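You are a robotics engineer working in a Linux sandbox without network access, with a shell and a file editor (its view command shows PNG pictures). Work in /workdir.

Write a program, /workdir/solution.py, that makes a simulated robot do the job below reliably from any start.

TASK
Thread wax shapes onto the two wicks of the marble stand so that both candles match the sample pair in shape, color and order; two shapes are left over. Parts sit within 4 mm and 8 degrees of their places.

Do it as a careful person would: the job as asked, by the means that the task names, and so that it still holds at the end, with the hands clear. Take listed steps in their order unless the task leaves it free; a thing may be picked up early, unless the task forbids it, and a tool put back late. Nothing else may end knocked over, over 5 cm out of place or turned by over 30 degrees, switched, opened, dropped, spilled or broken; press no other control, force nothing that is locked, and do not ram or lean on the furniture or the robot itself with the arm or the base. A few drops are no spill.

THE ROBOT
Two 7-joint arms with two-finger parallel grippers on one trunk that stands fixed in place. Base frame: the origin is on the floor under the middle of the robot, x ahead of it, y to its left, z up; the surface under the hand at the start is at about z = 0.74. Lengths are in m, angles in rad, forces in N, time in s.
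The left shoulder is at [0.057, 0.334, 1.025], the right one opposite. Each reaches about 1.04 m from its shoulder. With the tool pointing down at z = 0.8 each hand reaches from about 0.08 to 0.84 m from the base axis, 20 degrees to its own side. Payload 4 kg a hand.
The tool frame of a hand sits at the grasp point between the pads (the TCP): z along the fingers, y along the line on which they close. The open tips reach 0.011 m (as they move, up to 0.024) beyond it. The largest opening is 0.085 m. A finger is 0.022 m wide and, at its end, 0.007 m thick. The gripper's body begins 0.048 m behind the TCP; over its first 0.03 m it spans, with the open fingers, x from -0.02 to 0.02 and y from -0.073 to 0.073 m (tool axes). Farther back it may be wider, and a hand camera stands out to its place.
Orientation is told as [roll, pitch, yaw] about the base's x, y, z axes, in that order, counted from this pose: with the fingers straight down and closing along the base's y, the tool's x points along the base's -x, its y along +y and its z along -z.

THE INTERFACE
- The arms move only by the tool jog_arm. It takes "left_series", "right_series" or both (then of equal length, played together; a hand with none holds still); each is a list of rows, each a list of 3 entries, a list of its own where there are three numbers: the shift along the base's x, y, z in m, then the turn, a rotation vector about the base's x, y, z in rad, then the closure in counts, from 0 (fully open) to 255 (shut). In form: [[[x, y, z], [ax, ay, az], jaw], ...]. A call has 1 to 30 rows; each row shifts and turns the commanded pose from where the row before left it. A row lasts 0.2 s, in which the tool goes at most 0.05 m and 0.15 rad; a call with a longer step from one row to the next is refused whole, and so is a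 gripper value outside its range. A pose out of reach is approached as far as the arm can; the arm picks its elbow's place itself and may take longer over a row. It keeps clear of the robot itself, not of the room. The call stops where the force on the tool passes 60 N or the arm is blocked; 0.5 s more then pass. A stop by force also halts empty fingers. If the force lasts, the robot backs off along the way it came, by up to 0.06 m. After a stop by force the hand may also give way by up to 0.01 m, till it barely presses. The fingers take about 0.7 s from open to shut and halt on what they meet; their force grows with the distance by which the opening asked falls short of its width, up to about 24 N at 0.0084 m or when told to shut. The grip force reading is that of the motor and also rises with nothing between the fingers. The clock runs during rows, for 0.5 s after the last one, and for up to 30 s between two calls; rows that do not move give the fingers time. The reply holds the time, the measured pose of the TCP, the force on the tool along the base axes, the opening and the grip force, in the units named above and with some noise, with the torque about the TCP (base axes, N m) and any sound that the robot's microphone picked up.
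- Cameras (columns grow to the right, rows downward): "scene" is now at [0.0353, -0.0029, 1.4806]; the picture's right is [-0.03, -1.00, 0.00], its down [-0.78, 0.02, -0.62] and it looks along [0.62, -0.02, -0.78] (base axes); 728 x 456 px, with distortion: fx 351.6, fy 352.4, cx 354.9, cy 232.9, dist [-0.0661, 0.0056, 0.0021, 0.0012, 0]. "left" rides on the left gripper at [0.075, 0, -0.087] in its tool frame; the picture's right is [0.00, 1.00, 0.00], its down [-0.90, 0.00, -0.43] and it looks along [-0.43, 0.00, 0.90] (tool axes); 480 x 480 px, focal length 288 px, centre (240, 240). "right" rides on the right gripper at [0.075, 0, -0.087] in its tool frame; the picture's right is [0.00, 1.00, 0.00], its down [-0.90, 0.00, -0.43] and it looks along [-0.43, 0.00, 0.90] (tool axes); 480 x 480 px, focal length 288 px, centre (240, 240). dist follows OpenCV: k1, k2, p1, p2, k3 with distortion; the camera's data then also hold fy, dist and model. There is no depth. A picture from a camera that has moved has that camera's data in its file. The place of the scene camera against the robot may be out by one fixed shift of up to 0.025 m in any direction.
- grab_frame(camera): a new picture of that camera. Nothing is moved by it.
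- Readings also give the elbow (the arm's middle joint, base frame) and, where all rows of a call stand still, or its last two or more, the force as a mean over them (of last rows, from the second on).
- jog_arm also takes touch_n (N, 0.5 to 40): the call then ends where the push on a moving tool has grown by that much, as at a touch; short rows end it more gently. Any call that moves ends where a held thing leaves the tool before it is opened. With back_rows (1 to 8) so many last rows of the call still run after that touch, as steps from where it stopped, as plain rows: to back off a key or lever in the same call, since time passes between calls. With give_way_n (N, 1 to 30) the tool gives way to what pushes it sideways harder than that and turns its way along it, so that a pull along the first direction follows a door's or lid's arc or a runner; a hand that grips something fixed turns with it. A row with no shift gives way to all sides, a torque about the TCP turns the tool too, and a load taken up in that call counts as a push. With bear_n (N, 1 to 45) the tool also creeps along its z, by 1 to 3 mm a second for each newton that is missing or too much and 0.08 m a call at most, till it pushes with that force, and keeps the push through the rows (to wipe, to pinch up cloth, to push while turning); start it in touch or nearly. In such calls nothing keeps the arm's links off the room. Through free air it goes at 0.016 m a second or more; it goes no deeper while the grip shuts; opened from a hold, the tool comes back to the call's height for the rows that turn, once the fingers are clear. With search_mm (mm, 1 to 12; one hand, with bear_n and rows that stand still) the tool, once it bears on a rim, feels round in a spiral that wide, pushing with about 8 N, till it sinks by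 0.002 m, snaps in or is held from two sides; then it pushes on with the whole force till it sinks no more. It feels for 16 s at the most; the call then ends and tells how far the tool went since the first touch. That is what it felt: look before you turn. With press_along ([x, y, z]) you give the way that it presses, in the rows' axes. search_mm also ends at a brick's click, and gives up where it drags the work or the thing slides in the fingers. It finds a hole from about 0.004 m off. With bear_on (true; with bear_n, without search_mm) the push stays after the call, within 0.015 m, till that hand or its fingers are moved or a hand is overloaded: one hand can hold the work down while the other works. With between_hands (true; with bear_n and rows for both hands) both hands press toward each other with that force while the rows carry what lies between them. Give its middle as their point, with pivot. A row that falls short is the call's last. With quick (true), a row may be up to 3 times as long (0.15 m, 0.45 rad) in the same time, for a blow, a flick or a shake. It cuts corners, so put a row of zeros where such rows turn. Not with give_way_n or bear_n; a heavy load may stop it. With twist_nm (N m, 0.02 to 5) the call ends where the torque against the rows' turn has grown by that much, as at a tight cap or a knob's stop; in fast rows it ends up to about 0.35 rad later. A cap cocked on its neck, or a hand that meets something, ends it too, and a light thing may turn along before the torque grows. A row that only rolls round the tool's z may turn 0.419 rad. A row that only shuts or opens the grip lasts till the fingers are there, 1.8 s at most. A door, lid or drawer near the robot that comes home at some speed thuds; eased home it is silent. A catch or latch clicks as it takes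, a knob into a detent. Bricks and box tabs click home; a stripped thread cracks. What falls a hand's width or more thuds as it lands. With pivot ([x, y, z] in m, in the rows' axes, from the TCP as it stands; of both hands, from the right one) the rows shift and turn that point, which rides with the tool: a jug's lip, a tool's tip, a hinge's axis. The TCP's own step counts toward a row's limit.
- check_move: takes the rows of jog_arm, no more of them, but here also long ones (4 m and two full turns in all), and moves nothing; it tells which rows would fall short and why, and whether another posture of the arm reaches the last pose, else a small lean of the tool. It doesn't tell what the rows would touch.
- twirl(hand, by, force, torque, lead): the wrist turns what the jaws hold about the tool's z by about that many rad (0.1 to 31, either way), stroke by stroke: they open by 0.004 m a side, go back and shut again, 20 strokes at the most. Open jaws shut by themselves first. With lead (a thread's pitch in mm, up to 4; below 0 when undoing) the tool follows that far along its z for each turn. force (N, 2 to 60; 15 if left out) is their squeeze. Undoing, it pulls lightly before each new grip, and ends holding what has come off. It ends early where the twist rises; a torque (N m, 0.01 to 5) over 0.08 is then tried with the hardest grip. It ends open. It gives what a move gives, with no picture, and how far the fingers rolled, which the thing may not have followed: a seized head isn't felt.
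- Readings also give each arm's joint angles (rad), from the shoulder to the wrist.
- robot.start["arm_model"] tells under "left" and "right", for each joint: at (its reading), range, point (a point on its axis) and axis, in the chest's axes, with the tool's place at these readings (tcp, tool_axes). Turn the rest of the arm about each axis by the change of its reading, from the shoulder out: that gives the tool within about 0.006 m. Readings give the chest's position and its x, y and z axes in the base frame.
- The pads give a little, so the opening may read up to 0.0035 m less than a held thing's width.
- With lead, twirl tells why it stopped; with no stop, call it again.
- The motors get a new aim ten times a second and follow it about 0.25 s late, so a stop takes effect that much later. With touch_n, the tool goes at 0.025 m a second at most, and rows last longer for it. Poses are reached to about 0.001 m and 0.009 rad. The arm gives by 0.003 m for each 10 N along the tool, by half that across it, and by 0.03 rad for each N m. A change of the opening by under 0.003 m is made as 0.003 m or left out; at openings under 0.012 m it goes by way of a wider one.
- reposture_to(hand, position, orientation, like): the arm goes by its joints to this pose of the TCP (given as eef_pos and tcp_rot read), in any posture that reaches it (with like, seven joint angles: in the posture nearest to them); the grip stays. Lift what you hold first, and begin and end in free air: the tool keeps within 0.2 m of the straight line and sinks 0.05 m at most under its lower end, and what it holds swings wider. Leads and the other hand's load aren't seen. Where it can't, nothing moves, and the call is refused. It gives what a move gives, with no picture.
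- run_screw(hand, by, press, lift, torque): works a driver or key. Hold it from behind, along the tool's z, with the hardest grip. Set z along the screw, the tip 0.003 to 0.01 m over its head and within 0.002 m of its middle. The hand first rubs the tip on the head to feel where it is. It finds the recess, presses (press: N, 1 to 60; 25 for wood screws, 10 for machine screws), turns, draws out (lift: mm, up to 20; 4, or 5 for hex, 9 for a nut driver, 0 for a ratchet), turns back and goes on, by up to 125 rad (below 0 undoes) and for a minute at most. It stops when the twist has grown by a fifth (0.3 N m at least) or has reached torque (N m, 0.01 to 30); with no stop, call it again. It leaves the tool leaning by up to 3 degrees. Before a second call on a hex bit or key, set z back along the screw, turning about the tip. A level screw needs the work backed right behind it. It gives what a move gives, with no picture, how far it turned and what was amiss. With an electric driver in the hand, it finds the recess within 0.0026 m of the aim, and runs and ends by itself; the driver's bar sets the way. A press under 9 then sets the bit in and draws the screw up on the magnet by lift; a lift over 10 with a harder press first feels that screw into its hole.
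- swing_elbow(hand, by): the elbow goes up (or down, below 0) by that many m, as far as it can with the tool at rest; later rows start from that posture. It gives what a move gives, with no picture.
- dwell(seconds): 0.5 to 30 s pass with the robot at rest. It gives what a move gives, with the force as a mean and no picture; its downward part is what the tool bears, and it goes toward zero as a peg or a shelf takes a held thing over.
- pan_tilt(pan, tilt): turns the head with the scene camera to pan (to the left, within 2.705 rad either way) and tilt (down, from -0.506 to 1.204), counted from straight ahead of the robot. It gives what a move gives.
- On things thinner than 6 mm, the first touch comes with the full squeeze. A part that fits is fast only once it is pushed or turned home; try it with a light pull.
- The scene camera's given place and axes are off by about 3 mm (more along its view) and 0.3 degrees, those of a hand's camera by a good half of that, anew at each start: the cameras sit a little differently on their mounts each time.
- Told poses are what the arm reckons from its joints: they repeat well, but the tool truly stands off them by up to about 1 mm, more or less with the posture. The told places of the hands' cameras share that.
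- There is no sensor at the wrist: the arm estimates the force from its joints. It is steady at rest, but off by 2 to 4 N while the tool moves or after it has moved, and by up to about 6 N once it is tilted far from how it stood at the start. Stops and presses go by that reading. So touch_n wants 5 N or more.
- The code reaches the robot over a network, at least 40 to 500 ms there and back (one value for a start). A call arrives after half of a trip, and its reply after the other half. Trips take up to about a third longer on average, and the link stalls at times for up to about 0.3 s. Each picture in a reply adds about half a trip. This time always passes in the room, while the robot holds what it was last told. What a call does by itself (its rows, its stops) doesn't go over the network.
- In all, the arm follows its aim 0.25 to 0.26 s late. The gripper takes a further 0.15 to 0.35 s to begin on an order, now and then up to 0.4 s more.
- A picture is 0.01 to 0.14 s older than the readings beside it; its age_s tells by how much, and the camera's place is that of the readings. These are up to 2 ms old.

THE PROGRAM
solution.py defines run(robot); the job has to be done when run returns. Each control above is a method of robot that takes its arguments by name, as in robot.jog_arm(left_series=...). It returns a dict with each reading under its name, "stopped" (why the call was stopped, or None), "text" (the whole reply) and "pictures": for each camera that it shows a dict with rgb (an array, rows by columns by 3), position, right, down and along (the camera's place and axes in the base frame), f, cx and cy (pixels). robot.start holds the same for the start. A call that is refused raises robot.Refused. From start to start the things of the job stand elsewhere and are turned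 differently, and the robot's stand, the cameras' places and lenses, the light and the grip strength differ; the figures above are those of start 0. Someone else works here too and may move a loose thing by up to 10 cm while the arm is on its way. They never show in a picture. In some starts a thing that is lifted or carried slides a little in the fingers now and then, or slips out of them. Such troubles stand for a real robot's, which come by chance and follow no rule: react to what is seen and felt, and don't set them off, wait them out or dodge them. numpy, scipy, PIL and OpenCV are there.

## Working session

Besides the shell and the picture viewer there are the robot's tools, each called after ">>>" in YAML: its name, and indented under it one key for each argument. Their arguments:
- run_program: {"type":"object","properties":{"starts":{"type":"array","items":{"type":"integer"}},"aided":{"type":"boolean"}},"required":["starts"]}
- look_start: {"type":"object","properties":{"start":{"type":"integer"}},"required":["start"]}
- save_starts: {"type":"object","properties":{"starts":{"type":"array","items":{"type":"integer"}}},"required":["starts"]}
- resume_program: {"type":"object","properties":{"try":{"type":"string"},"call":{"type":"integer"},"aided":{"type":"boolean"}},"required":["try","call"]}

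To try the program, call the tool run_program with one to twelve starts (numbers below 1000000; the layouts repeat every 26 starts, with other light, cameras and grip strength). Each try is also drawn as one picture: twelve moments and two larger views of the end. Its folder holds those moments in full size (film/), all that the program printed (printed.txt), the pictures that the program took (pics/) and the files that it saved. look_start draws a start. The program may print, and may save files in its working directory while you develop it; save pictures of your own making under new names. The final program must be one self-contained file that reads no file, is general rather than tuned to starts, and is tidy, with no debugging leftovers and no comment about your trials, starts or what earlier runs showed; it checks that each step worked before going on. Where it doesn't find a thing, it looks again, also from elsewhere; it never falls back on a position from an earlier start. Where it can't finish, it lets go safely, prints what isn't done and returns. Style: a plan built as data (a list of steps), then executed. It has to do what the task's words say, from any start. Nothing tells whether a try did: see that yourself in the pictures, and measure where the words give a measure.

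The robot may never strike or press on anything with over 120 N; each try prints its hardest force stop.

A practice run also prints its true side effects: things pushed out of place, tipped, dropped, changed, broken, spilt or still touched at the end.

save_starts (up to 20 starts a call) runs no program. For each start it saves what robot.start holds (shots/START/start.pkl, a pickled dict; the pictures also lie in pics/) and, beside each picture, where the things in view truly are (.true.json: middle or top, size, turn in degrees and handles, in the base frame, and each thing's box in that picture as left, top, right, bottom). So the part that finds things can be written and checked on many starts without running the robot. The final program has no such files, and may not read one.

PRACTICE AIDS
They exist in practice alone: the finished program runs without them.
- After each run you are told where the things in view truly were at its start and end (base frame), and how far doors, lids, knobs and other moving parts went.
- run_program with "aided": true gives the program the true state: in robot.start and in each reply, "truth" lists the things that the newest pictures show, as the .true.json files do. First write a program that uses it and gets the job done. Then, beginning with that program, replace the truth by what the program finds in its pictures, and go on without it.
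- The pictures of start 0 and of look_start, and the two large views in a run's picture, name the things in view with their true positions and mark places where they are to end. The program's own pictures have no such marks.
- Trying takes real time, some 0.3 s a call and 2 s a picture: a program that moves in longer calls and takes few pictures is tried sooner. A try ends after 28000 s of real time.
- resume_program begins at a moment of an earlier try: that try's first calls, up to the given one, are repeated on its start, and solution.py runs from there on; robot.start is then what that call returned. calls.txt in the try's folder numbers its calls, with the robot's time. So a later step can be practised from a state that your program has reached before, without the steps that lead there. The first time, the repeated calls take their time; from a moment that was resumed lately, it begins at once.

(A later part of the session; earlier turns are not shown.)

View /workdir/v/a.png

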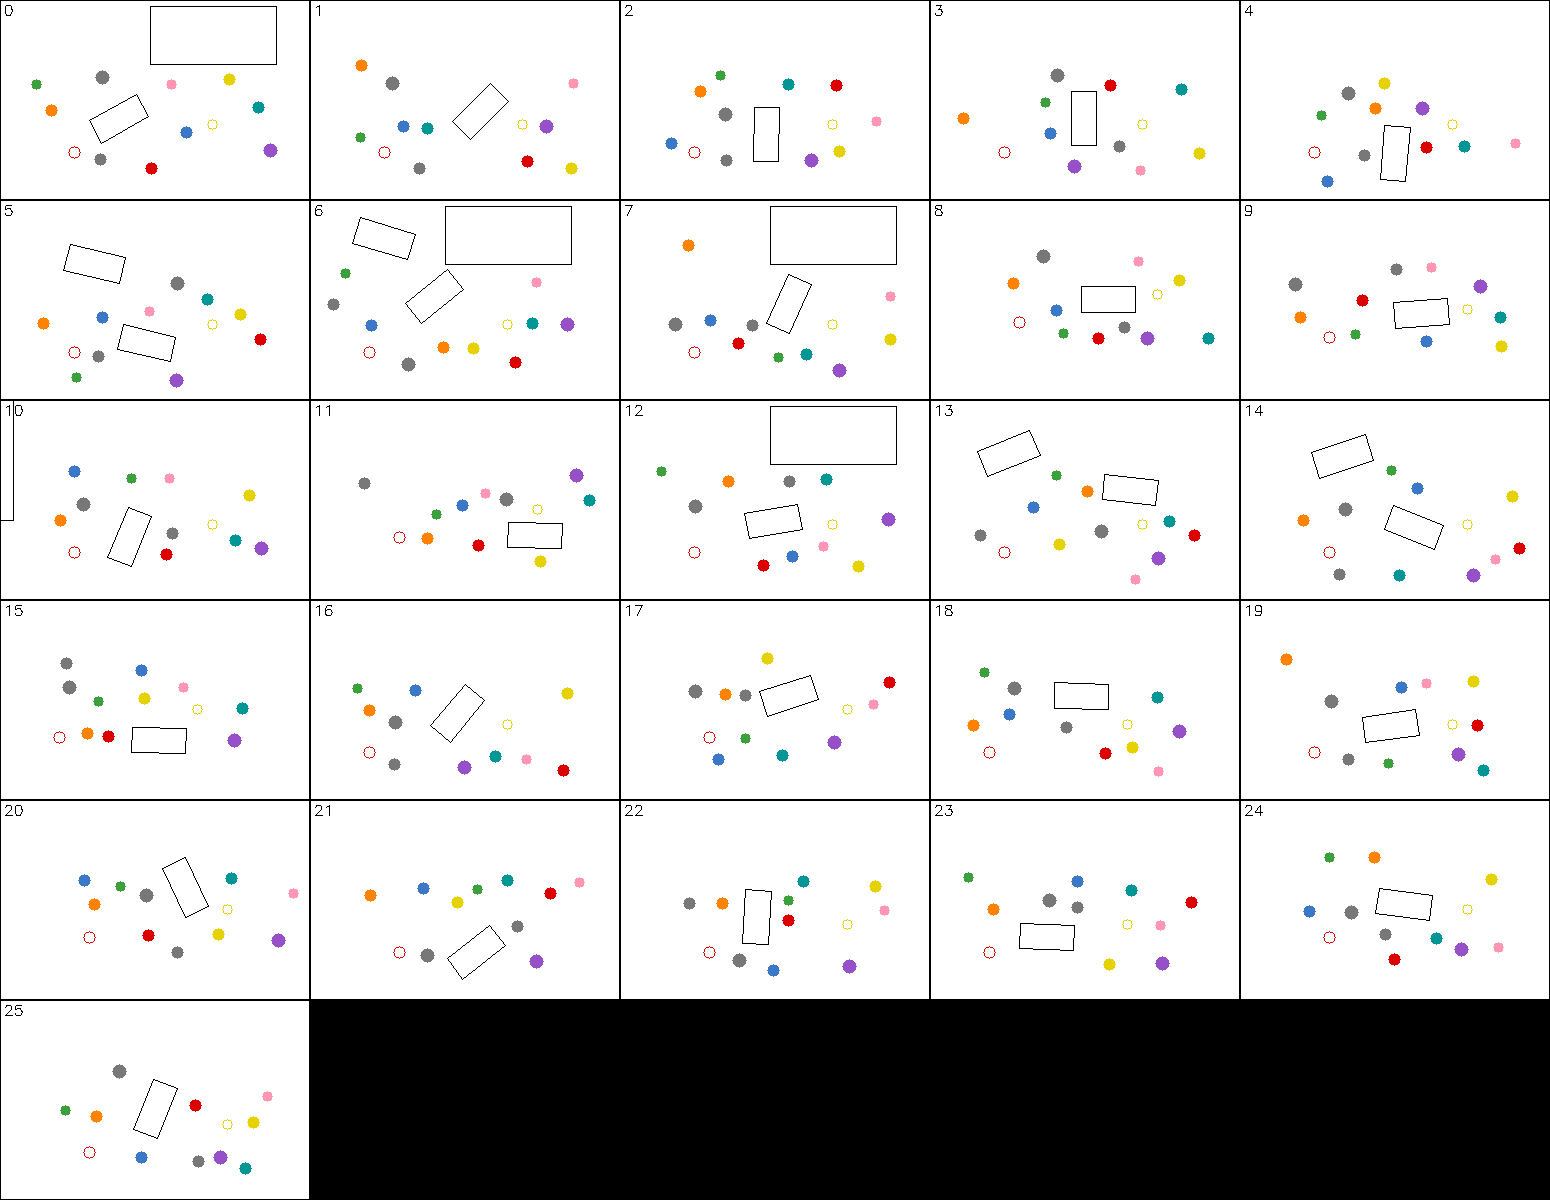

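>>> run_program:
  starts: [0]
  aided: true

```text
start 0: the program ran to its end; ended at 64 s after 49 calls; force stops 0; side effects: none; picture: runs/004_start0/film.png
truly, at the start (base frame, m): marble candle stand middle [0.634, 0.123, 0.819], turned -61.0 degrees; teal wax drum middle [0.672, -0.341, 0.75], turned -27.0 degrees; white wax disc middle [0.771, 0.177, 0.747], turned 179.0 degrees; pink wax ball middle [0.747, -0.05, 0.756], turned 2.0 degrees; yellow wax hexagon middle [0.765, -0.245, 0.748], turned 175.0 degrees; purple wax disc middle [0.528, -0.381, 0.747], turned -20.0 degrees; red wax cone middle [0.469, 0.014, 0.755], turned -78.0 degrees; blue wax hexagon middle [0.588, -0.1, 0.748], turned 143.0 degrees; orange wax cube middle [0.662, 0.347, 0.753], turned -21.0 degrees; green wax ball middle [0.748, 0.398, 0.756], turned -165.0 degrees; white wax cone middle [0.5, 0.186, 0.755], turned 33.0 degrees; red wax drum middle [0.521, 0.273, 0.75], turned -29.0 degrees; yellow wax ball middle [0.616, -0.188, 0.756], turned -64.0 degrees
truly, at the end (base frame, m): marble candle stand middle [0.634, 0.123, 0.819], turned -61.0 degrees; teal wax drum middle [0.672, -0.341, 0.75], turned -27.0 degrees; white wax disc middle [0.771, 0.177, 0.747], turned 179.0 degrees; pink wax ball middle [0.747, -0.05, 0.756], turned 2.0 degrees; yellow wax hexagon middle [0.765, -0.245, 0.748], turned 175.0 degrees; purple wax disc middle [0.528, -0.381, 0.747], turned -20.0 degrees; red wax cone middle [0.469, 0.014, 0.755], turned -78.0 degrees; blue wax hexagon middle [0.588, -0.1, 0.748], turned 143.0 degrees; orange wax cube middle [0.662, 0.347, 0.753], turned -21.0 degrees; green wax ball middle [0.748, 0.398, 0.756], turned -165.0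 degrees; white wax cone middle [0.5, 0.186, 0.755], turned 33.0 degrees; carousel leaflet middle [0.84, 0.571, 0.873], turned 180.0 degrees; red wax drum middle [0.521, 0.273, 0.75], turned -29.0 degrees; sample candle pair middle [0.929, 0.146, 0.834], turned -107.0 degrees
 0.123 0.93 ] [0.5349, 0.1233, 0.9301] None [1.061, 0.389, 0.675, 2.204, 0.503, -0.079, -0.831] []
move left [0.584 0.183 0.93 ] [0.583, 0.1813, 0.9304] None [0.6, 0.384, 0.361, 2.138, 0.667, -0.093, -0.799] []
move left [0.584 0.063 0.93 ] [0.5841, 0.0654, 0.9297] None [0.967, 0.494, 0.503, 1.974, 0.483, 0.059, -0.871] []
move left [0.72 0.25 0.96] [0.72, 0.2488, 0.9596] None [0.805, 1.058, 0.85, 2.169, -0.171, -1.21, -0.686] []
move left [0.78 0.25 0.96] [0.7802, 0.2505, 0.9596] None [0.679, 0.85, 0.761, 1.911, 0.127, -0.674, -0.649] []
move left [0.6  0.25 0.98] [0.6001, 0.249, 0.9813] None [0.463, 0.281, 0.29, 2.049, 0.454, 0.131, -0.637] []
move left [0.5   0.186 0.95 ] [0.5006, 0.1869, 0.9496] None [1.391, 0.321, 1.068, 2.313, 0.496, 0.005, -0.934] []
move left [0.46  0.186 0.8  ] [0.4598, 0.1853, 0.7995] None [0.724, 0.702, 0.129, 2.531, -0.49, -0.745, -0.18] []
move left [0.5   0.186 0.8  ] [0.5003, 0.1864, 0.8004] None [0.66, 0.695, 0.161, 2.426, -0.436, -0.644, -0.131] []
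move left [0.5   0.186 0.95 ] [0.4998, 0.1852, 0.9498] None [1.421, 0.333, 1.101, 2.313, -0.927, 0.016, 0.48] []
move left [0.521 0.273 0.95 ] [0.5213, 0.2738, 0.9508] None [0.609, 0.194, 0.464, 2.334, -0.44, -0.077, 0.269] []
move left [0.481 0.273 0.8  ] [0.49, 0.273, 0.8335] None [-0.33, 0.744, -0.812, 2.527, -0.759, -0.949, 0.637] []
move left [0.521 0.273 0.8  ] [0.52, 0.2736, 0.8014] None [-0.318, 0.869, -0.745, 2.452, -0.66, -0.986, 0.642] []
move left [0.521 0.273 0.95 ] [0.5217, 0.2728, 0.9478] None [-0.323, 0.257, -0.634, 2.307, -1.295, -0.321, 1.155] []
move left [0.662 0.347 0.95 ] [0.6618, 0.3467, 0.9513] None [-0.501, 0.524, -0.644, 1.909, -1.737, -0.281, 1.894] []
move left [0.622 0.347 0.8  ] [0.622, 0.3477, 0.8001] None [-0.63, 0.963, -0.853, 2.138, -0.735, -0.716, 1.105] []
move left [0.662 0.347 0.8  ] [0.6617, 0.3463, 0.8001] None [-0.567, 0.96, -0.792, 2.007, -0.806, -0.616, 1.171] []
move left [0.662 0.347 0.95 ] [0.6626, 0.3478, 0.9498] None [-0.572, 0.562, -0.754, 1.904, -1.688, -0.344, 1.876] []
move left [0.748 0.398 0.95 ] [0.7481, 0.3974, 0.9508] None [-0.642, 0.777, -0.867, 1.592, -1.906, -0.476, 2.304] []
move left [0.708 0.398 0.8  ] [0.7082, 0.3987, 0.7993] None [-0.651, 1.014, -0.801, 1.831, -0.935, -0.497, 1.428] []
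move left [0.748 0.398 0.8  ] [0.7481, 0.3983, 0.7998] None [-0.567, 1.018, -0.716, 1.688, -1.084, -0.398, 1.553] []
move left [0.748 0.398 0.95 ] [0.7474, 0.3971, 0.9512] None [-0.66, 0.796, -0.913, 1.592, -1.857, -0.511, 2.267] []
```

```bash
cd /workdir; ls -R runs/004_start0 | head -80; head -c 3000 runs/004_start0/printed.txt; cat runs/004_start0/calls.txt | head -20
```

```text
runs/004_start0:
calls.txt
film
film.png
log.pkl
pics
printed.txt
solution.py

runs/004_start0/film:
00_0s.png
01_6s.png
02_6s.png
03_15s.png
04_21s.png
05_25s.png
06_28s.png
07_36s.png
08_45s.png
09_57s.png
10_62s.png
11_64s.png

runs/004_start0/pics:
000_left.json
000_left.png
000_right.json
000_right.png
000_scene.json
000_scene.png
004_scene.json
004_scene.png
009_left.json
009_left.png
010_scene.json
010_scene.png
012_left.json
012_left.png
014_left.json
014_left.png
017_left.json
017_left.png
019_left.json
019_left.png
021_left.json
021_left.png
022_scene.json
022_scene.png
024_left.json
024_left.png
025_scene.json
025_scene.png
027_left.json
027_left.png
032_left.json
032_left.png
034_left.json
034_left.png
039_left.json
039_left.png
041_left.json
041_left.png
046_left.json
046_left.png
048_left.json
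048_left.png
053_left.json
053_left.png
056_left.json
056_left.png
dict_keys(['marble candle stand', 'teal wax drum', 'white wax disc', 'pink wax ball', 'yellow wax hexagon', 'purple wax disc', 'red wax cone', 'blue wax hexagon', 'orange wax cube', 'green wax ball', 'white wax cone', 'red wax drum', 'yellow wax ball'])
move right [ 0.4  -0.5   1.05] [0.4002, -0.4993, 1.0493] None [-1.374, 0.518, -1.414, 1.62, 0.517, 1.45, 3.058] []
time: 3.9
left_eef_pos: [0.4669, 0.2775, 1.027]
left_tcp_rot: [0.0, 0.0, 0.002]
left_force: [0.7, -0.2, -1.2]
left_wrist_torque: [0.02, 0.18, -0.01]
left_grip_width: 0.0851
left_grasp_force: 0.0
left_joint angles: [-0.637, 0.51, -1.183, 1.585, 0.478, 1.374, 2.543]
left_elbow: [0.2149, 0.4562, 1.3951]
right_eef_pos: [0.4002, -0.4993, 1.0493]
right_tcp_rot: [0.0, 0.0, 0.0]
right_force: [0.1, -1.1, 0.5]
right_wrist_torque: [0.07, 0.06, 0.04]
right_grip_width: 0.0851
right_grasp_force: 0.1
right_joint angles: [-1.374, 0.518, -1.414, 1.62, 0.517, 1.45, 3.058]
right_elbow: [0.089, -0.531, 1.3931]
right joints allow a turn about the tool's z of: [6.283, -0.524]
chest position: [-0.0001, -0.0, 1.0246]
chest axes: [[1.0, 0.0, 0.0], [0.0, 1.0, 0.0], [0.0, 0.0, 1.0]]
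head pan, tilt: [-0.031, 0.895]
move left [0.4  0.5  1.05] [0.4009, 0.4992, 1.05] None [-1.368, 0.703, -1.651, 1.614, 0.702, 1.59, 2.85] []
taken dict_keys(['stopped', 'text', 'taken', 'truth', 'pictures'])
move left [0.45 0.4  1.05] [0.4493, 0.401, 1.05] None [-0.965, 0.414, -1.134, 1.578, 0.38, 1.391, 1.436] []
move left [0.45 0.4  1.05] [0.451, 0.3998, 1.0495] None [-0.738, 0.302, -0.742, 1.576, 0.202, 1.346, 0.11] []
move left [0.55 0.3  1.  ] [0.5497, 0.3009, 0.9998] None [-0.709, 0.202, -0.77, 2.145, 0.073, 0.143, 0.136] []
move left [0.634 0.123 0.96 ] [0.6342, 0.1234, 0.9612] None [0.513, 0.435, 0.136, 1.876, 0.557, 0.154, -0.73] []
move left [0.574 0.123 0.93 ] [0.5742, 0.1223, 0.929] None [0.86, 0.428, 0.497, 2.094, 0.557, -0.04, -0.841] []
move left [0.534 0.123 0.93 ] [0.5349, 0.1233, 0.9301] None [1.061, 0.389, 0.675, 2.204, 0.503, -0.079, -0.831] []
move left [0.584 0.183 0.93 ] [0.583, 0.1813, 0.9304] None [0.6, 0.384, 0.361, 2.138, 0.667, -0.093, -0.799] []
move left [0.584 0.063 0.93 ] [0.5841, 0.0654, 0.9297] None [0.967, 0.494, 0.503, 1.974, 0.483, 0.059, -0.871] []
move left [0.72 0.25 0.96] [0.72, 0.2488, 0.9596] None [0.805, 1.058, 0.85, 2.169, -0.171, -1.21, -0.686] []
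move left [0.78 0.25 0.96] [0.7802, 0.2505, 0.9596] None [0.679, 0.85, 0.761, 1.911, 0.127, -0.674, -0.649] []
move left [0.6  0.25 0.98] [0.6001, 0.249, 0.9813] None [0.463, 0.281, 0.29, 2.049, 0.454, 0.131, -0.637] []
move left [0.5   0.186 0.95 ] [0.5006, 0.1869, 0.9496] None [1.391, 0.321, 1.068, 2.313, 0.496, 0.005, -0.934] []
move left [0.46  0.186 0.8  ] [0.4598, 0.1853, 0.7995] None [0.724, 0.702, 0.129, 2.531, -0.49, -0.745, -0.18] []
move left [0.5   0.186 0.8  ] [0.5003, 0.1864, 0.8004] None [0.66, 0.695, 0.161, 2.426, -0.436, -0.644, -0.131] []
move left [0.5   0.186 0.95 ] [0.4998, 0.1852, 0.9498] None [1.421, 0.333, 1.101, 2.313, -1 3.9 s jog_arm
2 6.4 s jog_arm
3 6.5 s grab_frame
4 10.0 s jog_arm
5 12.9 s jog_arm
6 14.8 s jog_arm
7 14.8 s grab_frame
8 15.0 s grab_frame
9 17.7 s jog_arm
10 17.8 s grab_frame
11 19.6 s jog_arm
12 19.6 s grab_frame
13 20.7 s jog_arm
14 20.7 s grab_frame
15 22.5 s jog_arm
16 22.6 s grab_frame
17 24.6 s jog_arm
18 24.7 s grab_frame
19 24.8 s grab_frame
20 27.7 s jog_arm
```

View /workdir/runs/004_start0/film.png

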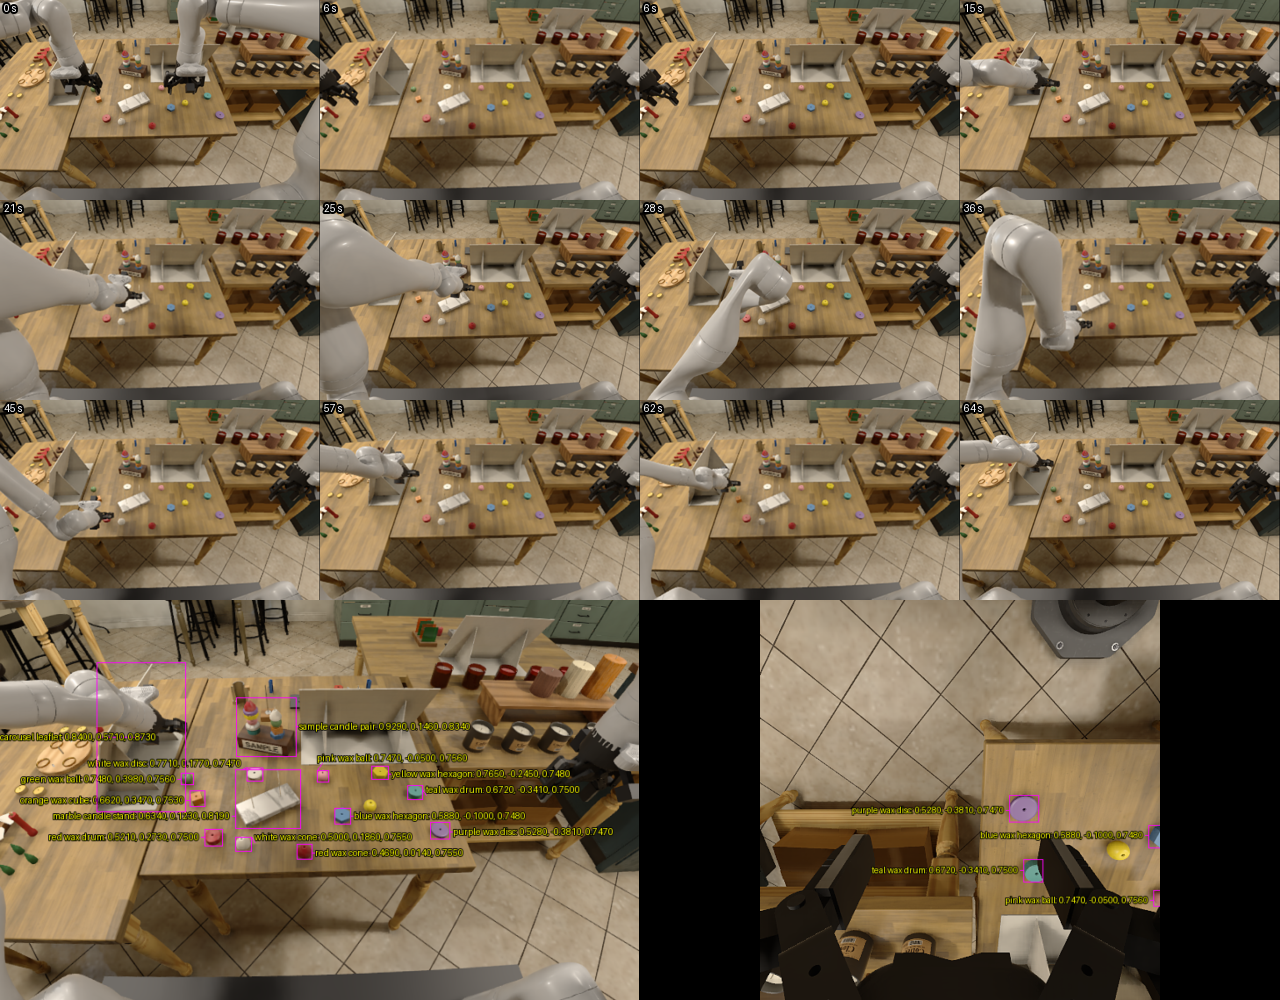

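```bash
cd /workdir; cat > mont.py <<'E'
import sys,cv2,numpy as np
def mont(ims,cols,out,scale=1,labels=None):
    ims=[cv2.imread(i) if isinstance(i,str) else i for i in ims]
    ims=[cv2.resize(i,None,fx=scale,fy=scale,interpolation=cv2.INTER_CUBIC if scale>1 else cv2.INTER_AREA) if scale!=1 else i.copy() for i in ims]
    h=max(i.shape[0] for i in ims);w=max(i.shape[1] for i in ims)
    rows=(len(ims)+cols-1)//cols
    g=np.zeros((rows*h,cols*w,3),np.uint8)
    for k,i in enumerate(ims):
        if i.ndim==2: i=np.dstack([i]*3)
        if labels: 
            i=np.ascontiguousarray(i)
            cv2.putText(i,str(labels[k]),(3,14),0,.45,(0,0,0),3);cv2.putText(i,str(labels[k]),(3,14),0,.45,(255,255,255),1)
        g[k//cols*h:k//cols*h+i.shape[0],k%cols*w:k%cols*w+i.shape[1]]=i
    cv2.imwrite(out,g)
if __name__=='__main__':
    f=sys.argv[4:]
    mont(f,int(sys.argv[2]),sys.argv[1],float(sys.argv[3]),[x.split('/')[-1] for x in f])
E
cd runs/004_start0/pics; python /workdir/mont.py /workdir/v/a.png 4 1 0{09,12,14,17,19,21,24,27}_left.png;  python /workdir/mont.py /workdir/v/b.png 4 1 0{32,34,39,41,46,48,53,56}_left.png
```

```text
(no output)
```

View /workdir/v/a.png

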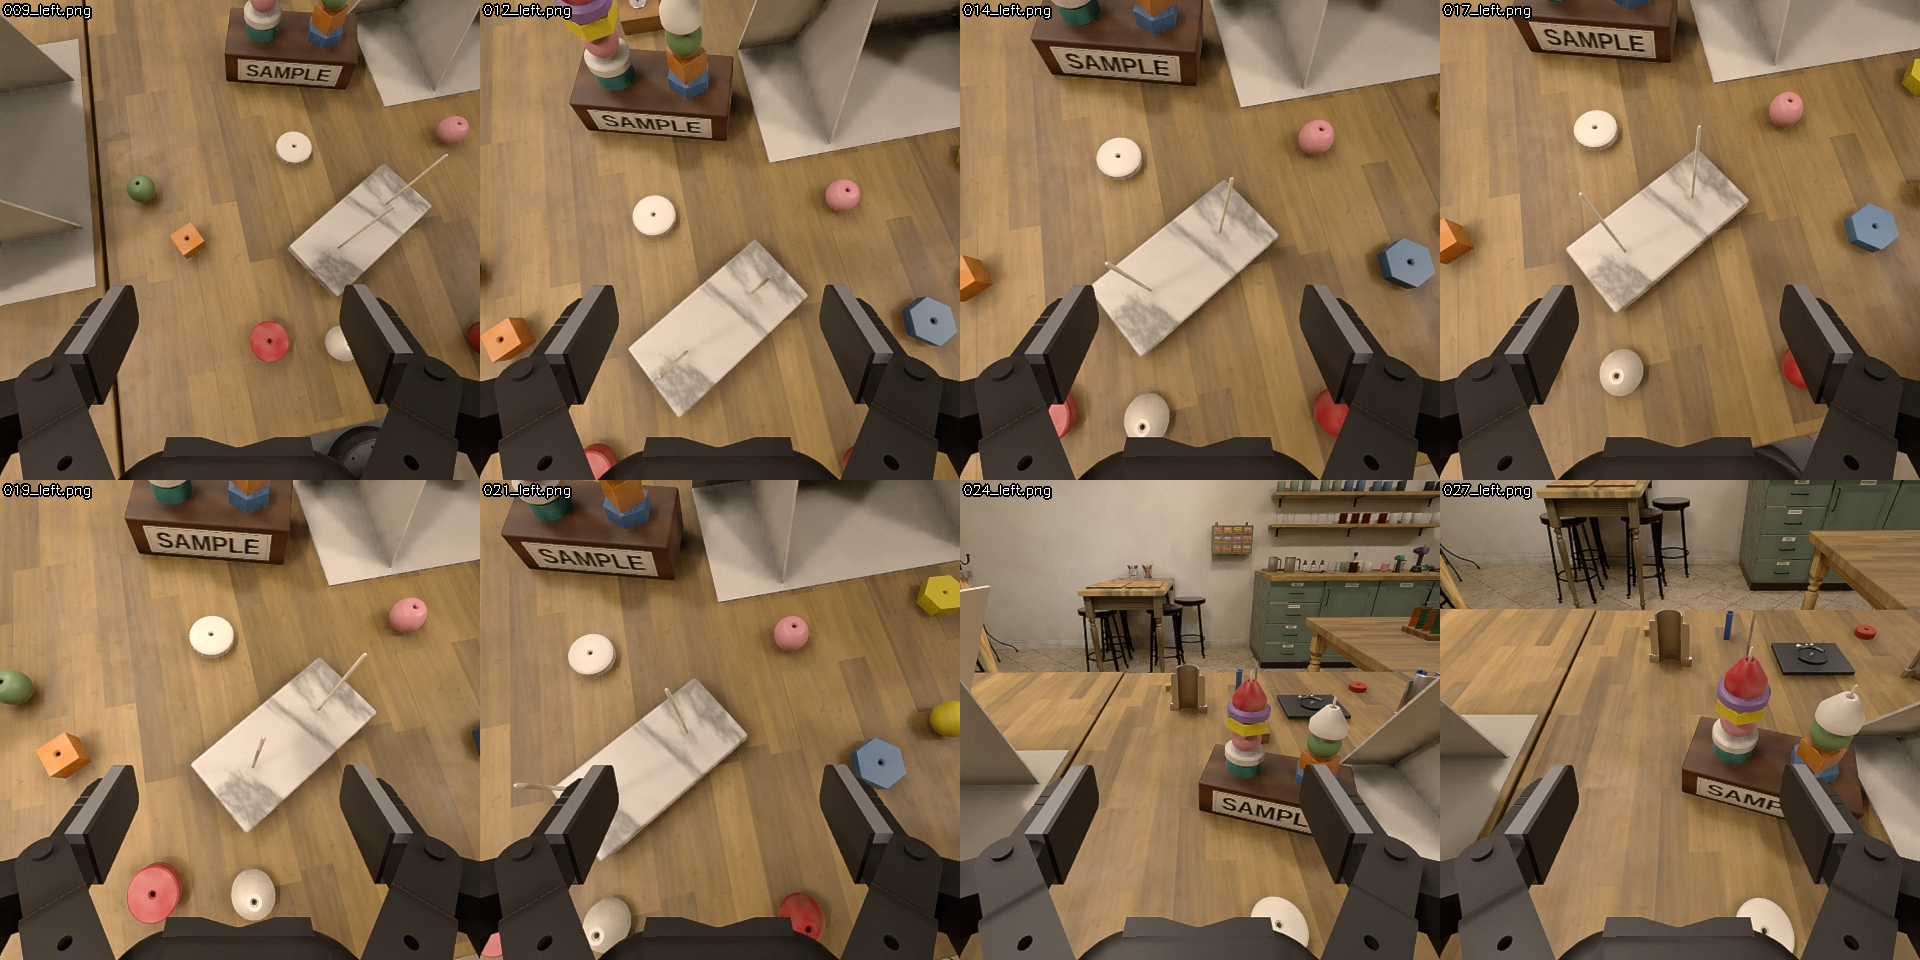

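View /workdir/v/b.png

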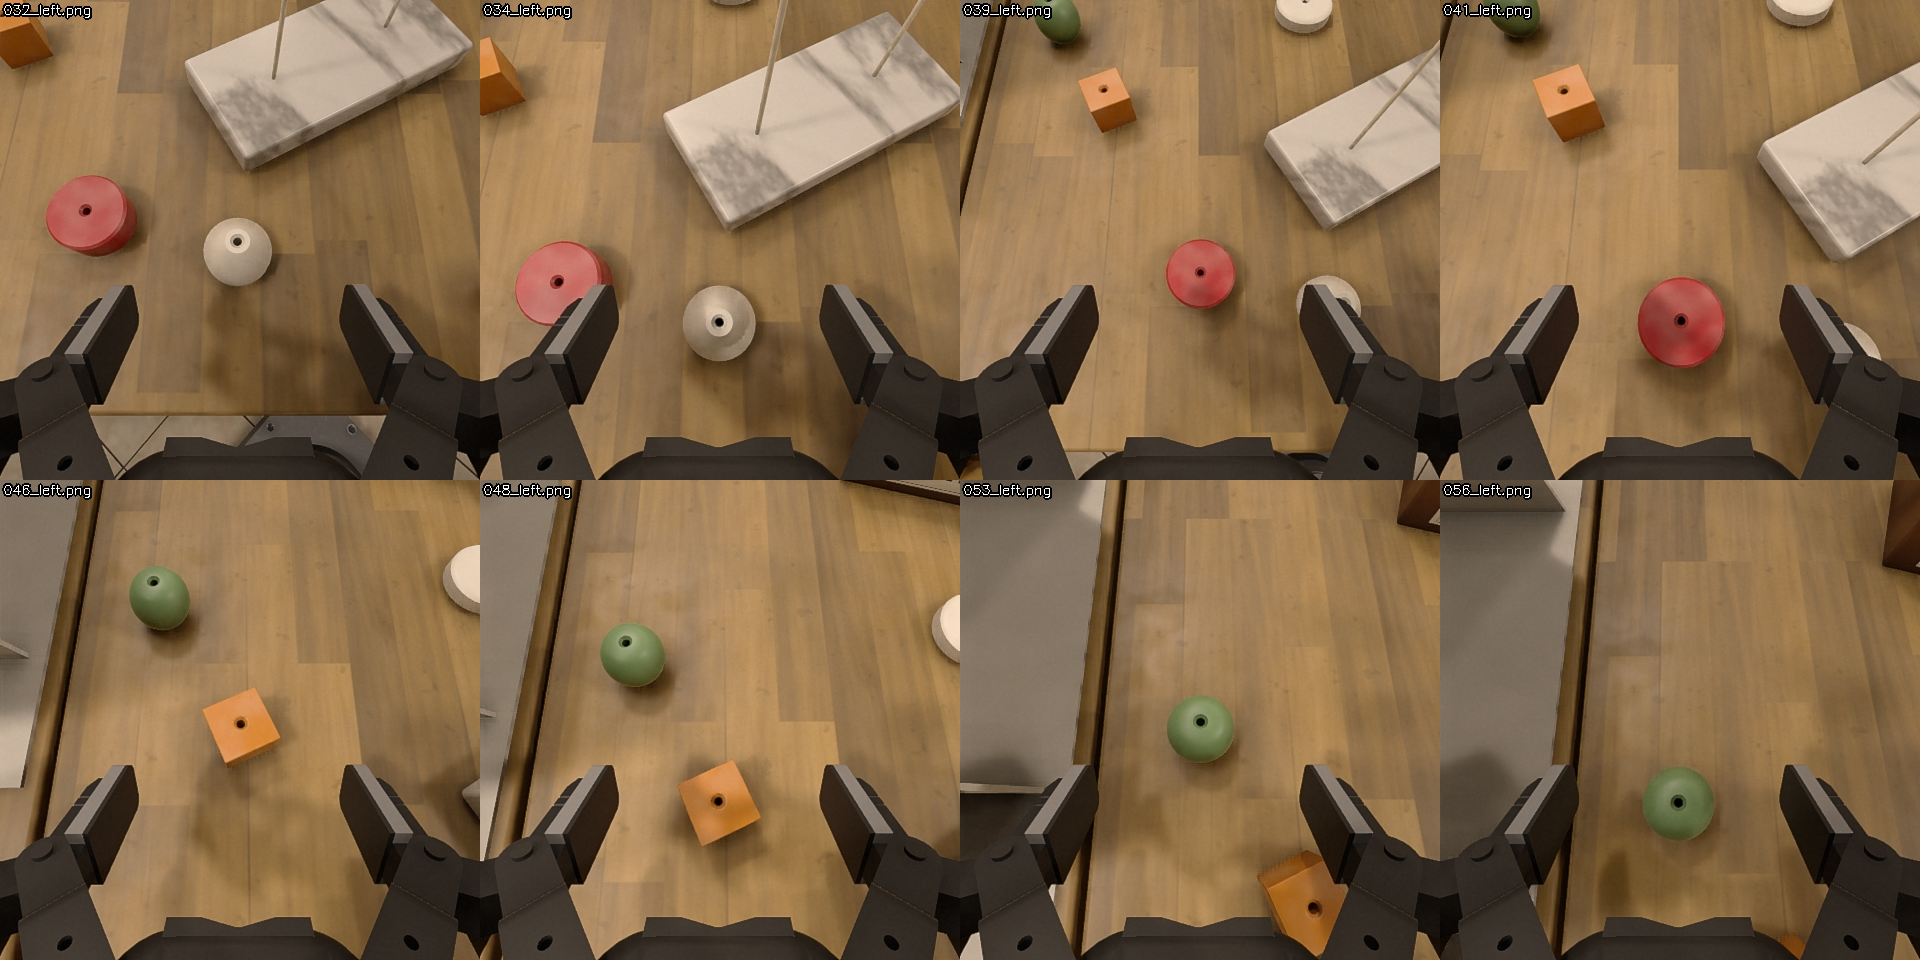

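```bash
cd /workdir; cat > cam.py <<'E'
import json,cv2,numpy as np
def load(path):
    c=json.load(open(path[:-4]+'.json')); c['rgb']=cv2.imread(path)[...,::-1].copy()
    for k in('position','right','down','along'): c[k]=np.array(c[k])
    return c
def proj(c,P):
    d=np.asarray(P,float)-c['position']; z=d@c['along']; x=d@c['right']/z; y=d@c['down']/z
    if 'dist' in c:
        k1,k2,p1,p2,k3=c['dist']; r=x*x+y*y; g=1+k1*r+k2*r*r+k3*r**3
        x,y=x*g+2*p1*x*y+p2*(r+2*x*x),y*g+p1*(r+2*y*y)+2*p2*x*y
    return np.stack([c['cx']+c['f']*x,c['cy']+c.get('fy',c['f'])*y],-1)
def ray(c,uv):
    uv=np.asarray(uv,float)
    return c['along']+(uv[...,:1]-c['cx'])/c['f']*c['right']+(uv[...,1:]-c['cy'])/c['f']*c['down']
def tri(obs):
    A=np.zeros((3,3));b=np.zeros(3)
    for c,uv in obs:
        r=ray(c,uv);r/=np.linalg.norm(r);M=np.eye(3)-np.outer(r,r);A+=M;b+=M@c['position']
    P=np.linalg.solve(A,b)
    return P,[np.round(proj(c,P)-uv,1).tolist() for c,uv in obs]
def crop(c,uv,r,s):
    M=np.array([[s,0,-(uv[0]-r)*s],[0,s,-(uv[1]-r)*s]],float)
    return cv2.warpAffine(c['rgb'][...,::-1],M,(int(2*r*s),int(2*r*s)),flags=cv2.INTER_CUBIC)
E
python -c "
from cam import *;from mont import mont
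L=lambda n:load(f'runs/004_start0/pics/{n:03d}_left.png')
print(tri([(L(9),(447,155)),(L(14),(272,179)),(L(17),(259,127)),(L(19),(365,175)),(L(21),(187,210))]))
print(tri([(L(9),(394,208)),(L(14),(147,263)),(L(17),(141,194)),(L(19),(262,257)),(L(21),(35,306))]))
print(tri([(L(9),(386,204)),(L(14),(260,233)),(L(17),(253,198)),(L(19),(318,229)),(L(21),(205,252)),(L(34),(395,75))]))
print(tri([(L(9),(338,248)),(L(14),(191,290)),(L(17),(185,251)),(L(19),(254,287)),(L(34),(277,134))]))
mont([crop(L(14),(265,200),40,6),crop(L(14),(170,275),40,6),crop(L(34),(239,322),40,6),crop(L(48),(239,322),45,480/90),crop(L(56),(239,322),40,6),crop(L(27),(305,225),75,3.2),crop(L(27),(385,255),75,3.2),crop(L(24),(310,270),100,2.4)],4,'v/a.png')
"
```

```text
(array([0.65428052, 0.08569086, 0.87919572]), [[-0.7, 0.6], [0.5, -0.5], [0.3, -0.3], [0.5, -0.2], [-0.7, 0.1]])
(array([0.61021548, 0.1638462 , 0.89971749]), [[-0.9, -1.1], [0.0, 0.6], [-0.9, -0.1], [1.8, 1.1], [0.3, -0.0]])
(array([0.65392512, 0.08622789, 0.76462667]), [[-0.1, 0.3], [-0.3, -0.7], [-1.4, -0.7], [0.3, 0.7], [1.7, 0.7], [0.1, -0.7]])
(array([0.61038868, 0.16365079, 0.76271524]), [[-0.0, 0.1], [0.1, 0.1], [0.4, 0.2], [-0.9, -0.0], [0.8, -0.4]])
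```

View /workdir/v/a.png

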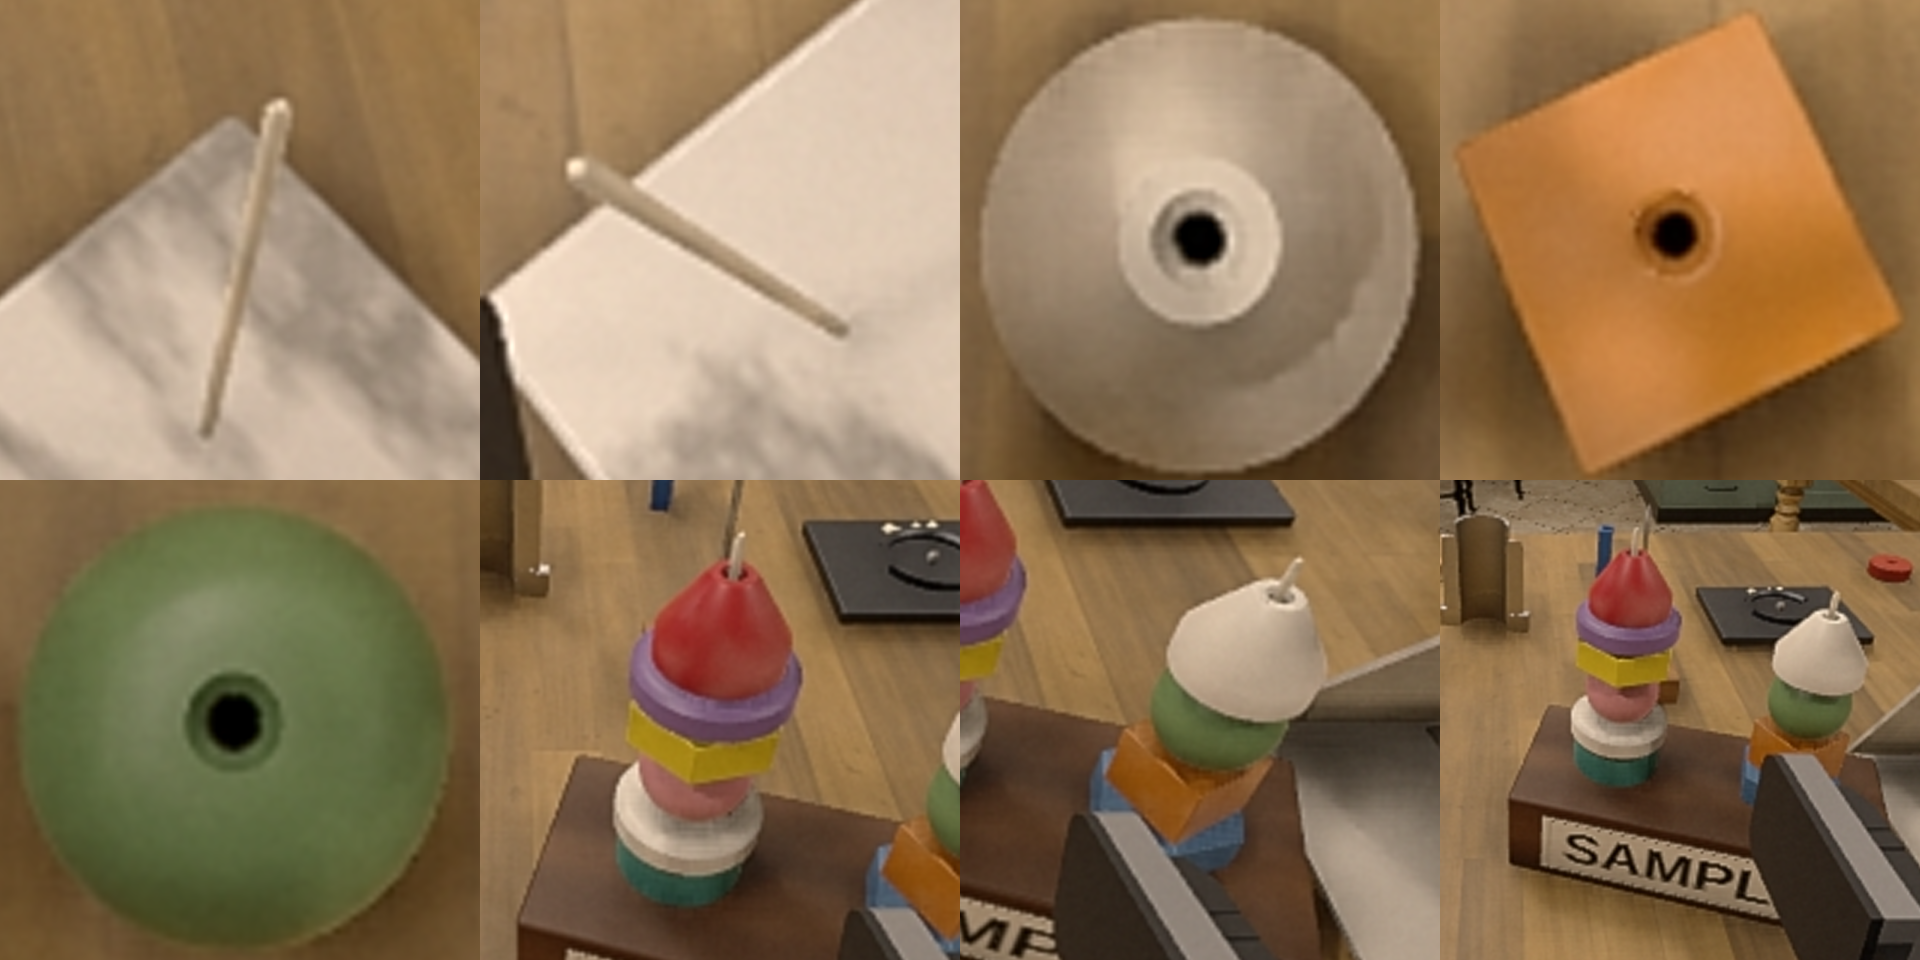

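```bash
cd /workdir; cat > dev.py <<'E'
import numpy as np, pickle, cv2
from scipy.spatial.transform import Rotation as Rot
R0=np.diag([-1.,1,-1])
np.set_printoptions(precision=4,suppress=True,linewidth=200)
def ori(tilt,head):
    s,c=np.sin(tilt),np.cos(tilt)
    return Rot.from_euler('z',head).as_matrix()@np.array([[c,0,s],[0,-1,0],[s,0,-c]])
def proj(c,P):
    d=np.asarray(P,float)-c['position']; z=d@c['along']; x=d@c['right']/z; y=d@c['down']/z
    return np.stack([c['cx']+c['f']*x,c['cy']+c.get('fy',c['f'])*y],-1)
def plane(c,uv,z):
    r=c['along']+(uv[0]-c['cx'])/c['f']*c['right']+(uv[1]-c['cy'])/c['f']*c['down']
    return c['position']+r*(z-c['position'][2])/r[2]
def hole(c,uv,r=14):
    g=cv2.GaussianBlur(c['rgb'].astype(np.float32).max(2),(0,0),2)
    u,v=int(uv[0]),int(uv[1]); w=g[v-r:v+r+1,u-r:u+r+1]
    m=np.clip((w.min()+np.median(w))/2-w,0,None); Y,X=np.mgrid[-r:r+1,-r:r+1]
    return np.array([u+(m*X).sum()/m.sum(),v+(m*Y).sum()/m.sum()])
def counts(w): return int(np.clip(round(255*(1-w/0.085)),0,255))
class H:
    def __init__(s,robot):
        s.r=robot; s.last=robot.start; s.jaw={'left':0,'right':0}; s.log=[]
    def pose(s,h):
        return np.array(s.last[h+'_eef_pos']),Rot.from_euler('xyz',s.last[h+'_tcp_rot']).as_matrix()@R0
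    def say(s,h,tag,p=None,R=None):
        L=s.last; a,b=s.pose(h)
        print(tag,'t',L['time'],'pos',a,'err',None if p is None else np.round((a-p)*1e3,1),None if R is None else np.round(np.degrees(Rot.from_matrix(b@R.T).as_rotvec()),2),'F',L[h+'_force'],'w',L[h+'_grip_width'],L[h+'_grasp_force'],L['stopped'],L[h+'_joint angles'],[l for l in L['text'].split('\n') if not l.startswith(('left','right','time','chest','head'))])
    def move(s,h,p,R=None,step=0.04,still=0,**k):
        p0,Rc=s.pose(h); R=Rc if R is None else R
        d=np.array(p)-p0; w=Rot.from_matrix(R@Rc.T).as_rotvec()
        n=int(max(np.linalg.norm(d)/step,np.linalg.norm(w)/0.14))+1
        rows=[[(d/n).tolist(),(w/n).tolist(),s.jaw[h]]]*n+[[[0,0,0],[0,0,0],s.jaw[h]]]*still
        for i in range(0,len(rows),30):
            s.last=s.r.jog_arm(**{h+'_series':rows[i:i+30]},**k)
        s.say(h,'move',np.array(p),R)
    def wait(s,h,n=2):
        s.last=s.r.jog_arm(**{h+'_series':[[[0,0,0],[0,0,0],s.jaw[h]]]*n}); s.say(h,'wait')
    def grip(s,h,j,n=3):
        s.jaw[h]=j; s.wait(h,n)
    def pic(s,c,tag):
        r=s.r.grab_frame(camera=c)
        s.log.append((tag,c,r,s.last)); print('pic',len(s.log)-1,tag)
        return r['pictures'][c]
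E
cat > solution.py <<'E'
import sys; sys.path.insert(0,'/workdir')
from dev import *
def run(robot):
    T={t['name']:t for t in robot.start['truth']}
    h=H(robot); L='left'
    h.move('right',[0.40,-0.45,1.05])
    th=np.radians(38)
    for a in (1.5,3.0):
        h.move(L,[0.45,0.35,1.05],Rot.from_euler('z',a).as_matrix()@R0)
    h.wait(L);h.wait(L)
    wick=np.array([0.6541,0.0860]); top=0.762
    print(robot.check_move(left_series=[[[0.6,0,0],[0,0,0],0]]))
    for n,head,w,ht in (('orange wax cube',np.radians(24),0.032,0.026),('green wax ball',0,0.038,0.032),('white wax cone',-0.9,0.04,0.03)):
        print('=====',n)
        c=np.array(T[n]['centre']); f=np.array([np.cos(head),np.sin(head),0]); R=ori(th,head)
        p=np.array([c[0],c[1],0.95])-0.005*f
        h.move(L,p,R); h.grip(L,counts(w+0.02))
        p[2]=0.81; h.move(L,p,R); h.wait(L)
        im=h.pic(L,n); P=plane(im,hole(im,proj(im,[c[0],c[1],0.74+ht])),0.74+ht); print('seen',P,c)
        p=np.array([c[0],c[1],0.7675])-0.005*f
        h.move(L,p,R,step=0.01,still=2); h.pic(L,'down')
        h.grip(L,counts(w-0.012),4); h.pic(L,'gripped')
        p[2]=0.95; h.move(L,p,R); h.pic(L,'lifted')
        head=-0.1; f=np.array([np.cos(head),np.sin(head),0]); R=ori(th,head)
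        p=np.array([*wick,0.95])-0.045*f; h.move(L,p,R)
        p[2]=0.915; h.move(L,p,R,still=2); im=h.pic(L,'behind')
        q=h.pose(L)[0]
        P=plane(im,hole(im,(240,320)),q[2]-0.0275+ht); off=P-q; print('off',off)
        p=np.array([wick[0]-off[0],wick[1]-off[1],0.915]); h.move(L,p,R,still=2);h.wait(L); h.pic(L,'over'); h.pic('scene','over')
        goal=max(top+0.0275+0.002,0.79)
        while p[2]>goal+1e-6:
            p[2]=max(goal,p[2]-0.02); h.move(L,p,R,step=0.005,still=2,touch_n=8); h.pic(L,'thread')
            if h.last['stopped']: break
        h.grip(L,counts(w+0.016),4); h.pic(L,'open')
        p[2]=0.95; h.move(L,p,R,step=0.02); h.pic(L,'up')
        top+=ht
    h.move(L,[0.52,0.1,0.93],ori(np.radians(70),-0.1));h.pic(L,'end')
    pickle.dump(h.log,open('log.pkl','wb'))
E
```

```text
(no output)
```

>>> run_program:
  starts: [0]
  aided: true

```text
start 0: the program ran to its end; ended at 88 s after 80 calls; force stops 0; side effects: none; picture: runs/005_start0/film.png
truly, at the start (base frame, m): marble candle stand middle [0.634, 0.123, 0.819], turned -61.0 degrees; teal wax drum middle [0.672, -0.341, 0.75], turned -27.0 degrees; white wax disc middle [0.771, 0.177, 0.747], turned 179.0 degrees; pink wax ball middle [0.747, -0.05, 0.756], turned 2.0 degrees; yellow wax hexagon middle [0.765, -0.245, 0.748], turned 175.0 degrees; purple wax disc middle [0.528, -0.381, 0.747], turned -20.0 degrees; red wax cone middle [0.469, 0.014, 0.755], turned -78.0 degrees; blue wax hexagon middle [0.588, -0.1, 0.748], turned 143.0 degrees; orange wax cube middle [0.662, 0.347, 0.753], turned -21.0 degrees; green wax ball middle [0.748, 0.398, 0.756], turned -165.0 degrees; white wax cone middle [0.5, 0.186, 0.755], turned 33.0 degrees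; red wax drum middle [0.521, 0.273, 0.75], turned -29.0 degrees; yellow wax ball middle [0.616, -0.188, 0.756], turned -64.0 degrees
truly, at the end (base frame, m): marble candle stand middle [0.634, 0.123, 0.819], turned -61.0 degrees; teal wax drum middle [0.672, -0.341, 0.75], turned -27.0 degrees; white wax disc middle [0.771, 0.177, 0.747], turned 179.0 degrees; pink wax ball middle [0.747, -0.05, 0.756], turned 2.0 degrees; yellow wax hexagon middle [0.765, -0.245, 0.748], turned 175.0 degrees; purple wax disc middle [0.528, -0.381, 0.747], turned -20.0 degrees; red wax cone middle [0.469, 0.014, 0.755], turned -78.0 degrees; blue wax hexagon middle [0.588, -0.1, 0.748], turned 143.0 degrees; orange wax cube middle [0.718, 0.032, 0.756], turned -172.0 degrees; green wax ball middle [0.773, 0.113, 0.756], turned -170.0 degrees; white wax cone middle [0.736, 0.121, 0.755], turned 65.0 degrees; red wax drum middle [0.521, 0.273, 0.75], turned -29.0 degrees; yellow wax ball middle [0.616, -0.188, 0.756], turned -64.0 degrees; sample candle pair middle [0.929, 0.146, 0.834], turned -107.0 degrees
, 0.204] []
wait t 65.2 pos [0.497  0.1907 0.8105] err None None F [0.9, 0.4, -0.7] w 0.0597 0.0 None [-0.459, 0.745, -0.583, 2.264, 0.766, -0.229, 0.204] []
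pic 20 white wax cone
seen [0.4997 0.1867 0.77  ] [0.5   0.186 0.755]
move t 67.3 pos [0.4969 0.1894 0.7667] err [ 0.  -0.5 -0.8] [0.03 0.26 0.11] F [-0.2, 0.3, -1.0] w 0.0597 0.0 None [-0.33, 0.836, -0.412, 2.276, 0.691, -0.389, 0.302] []
pic 21 down
wait t 69.4 pos [0.4968 0.1894 0.7669] err None None F [0.0, 0.3, -1.0] w 0.0395 23.4 None [-0.323, 0.836, -0.4, 2.283, 0.684, -0.408, 0.312] []
pic 22 gripped
move t 71.3 pos [0.4966 0.1896 0.9503] err [-0.3 -0.3  0.3] [0.   0.29 0.19] F [0.5, 1.1, -2.8] w 0.0395 24.0 None [-0.93, 0.656, -1.323, 2.124, 0.648, 0.339, 0.18] []
pic 23 lifted
move t 74.4 pos [0.6101 0.0919 0.9482] err [ 0.8  1.4 -1.8] [ 0.1   0.12 -0.31] F [-0.5, 0.8, -1.6] w 0.0395 24.3 None [0.618, 0.461, 0.108, 1.84, 0.754, 0.314, -1.093] []
move t 76.3 pos [0.6087 0.0894 0.9163] err [-0.6 -1.1  1.3] [-0.09  0.02  0.18] F [0.3, 1.2, -2.1] w 0.0395 23.9 None [0.719, 0.52, 0.237, 1.88, 0.817, 0.213, -1.211] []
pic 24 behind
off [-0.004  -0.0014  0.0025]
move t 77.8 pos [0.6588 0.0868 0.9149] err [ 0.7 -0.6 -0.1] [-0.09  0.02  0.18] F [-0.6, 1.0, -3.1] w 0.0395 23.8 None [0.565, 0.595, 0.099, 1.724, 0.754, 0.278, -1.079] []
wait t 78.8 pos [0.6586 0.0869 0.9148] err None None F [-0.6, 1.2, -3.0] w 0.0395 23.6 None [0.567, 0.595, 0.101, 1.726, 0.754, 0.278, -1.079] []
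pic 25 over
pic 26 over
move t 80.6 pos [0.6586 0.0874 0.904 ] err [ 0.5 -0.   9. ] [-0.2  -0.2  -0.35] F [0.4, 0.7, -2.7] w 0.0395 23.7 stopped in row 5 (left hand): the force on the tool changed by as much as was asked; the commanded pose now lies on the row's line, as far along as the tool got [0.59, 0.613, 0.143, 1.745, 0.77, 0.225, -1.101] ["stopped in row 5 (left hand): the force on the tool changed by as much as was asked; the commanded pose now lies on the row's line, as far along as the tool got"]
pic 27 thread
wait t 82.5 pos [0.6587 0.0874 0.9042] err None None F [0.1, 0.6, -2.6] w 0.0557 0.1 None [0.59, 0.611, 0.143, 1.745, 0.77, 0.225, -1.101] []
pic 28 open
move t 83.8 pos [0.6584 0.0877 0.951 ] err [0.3 0.3 1. ] [-0.13  0.08  0.2 ] F [-0.1, 1.5, -2.5] w 0.0557 0.0 None [0.499, 0.539, 0.003, 1.681, 0.689, 0.379, -0.979] []
pic 29 up
move t 87.4 pos [0.5201 0.1002 0.929 ] err [ 0.1  0.2 -1. ] [ 0.3   0.07 -0.14] F [-0.9, 1.7, -1.6] w 0.0557 0.1 None [1.705, 1.241, 1.389, 2.494, 0.199, -0.789, -1.386] []
pic 30 end
```

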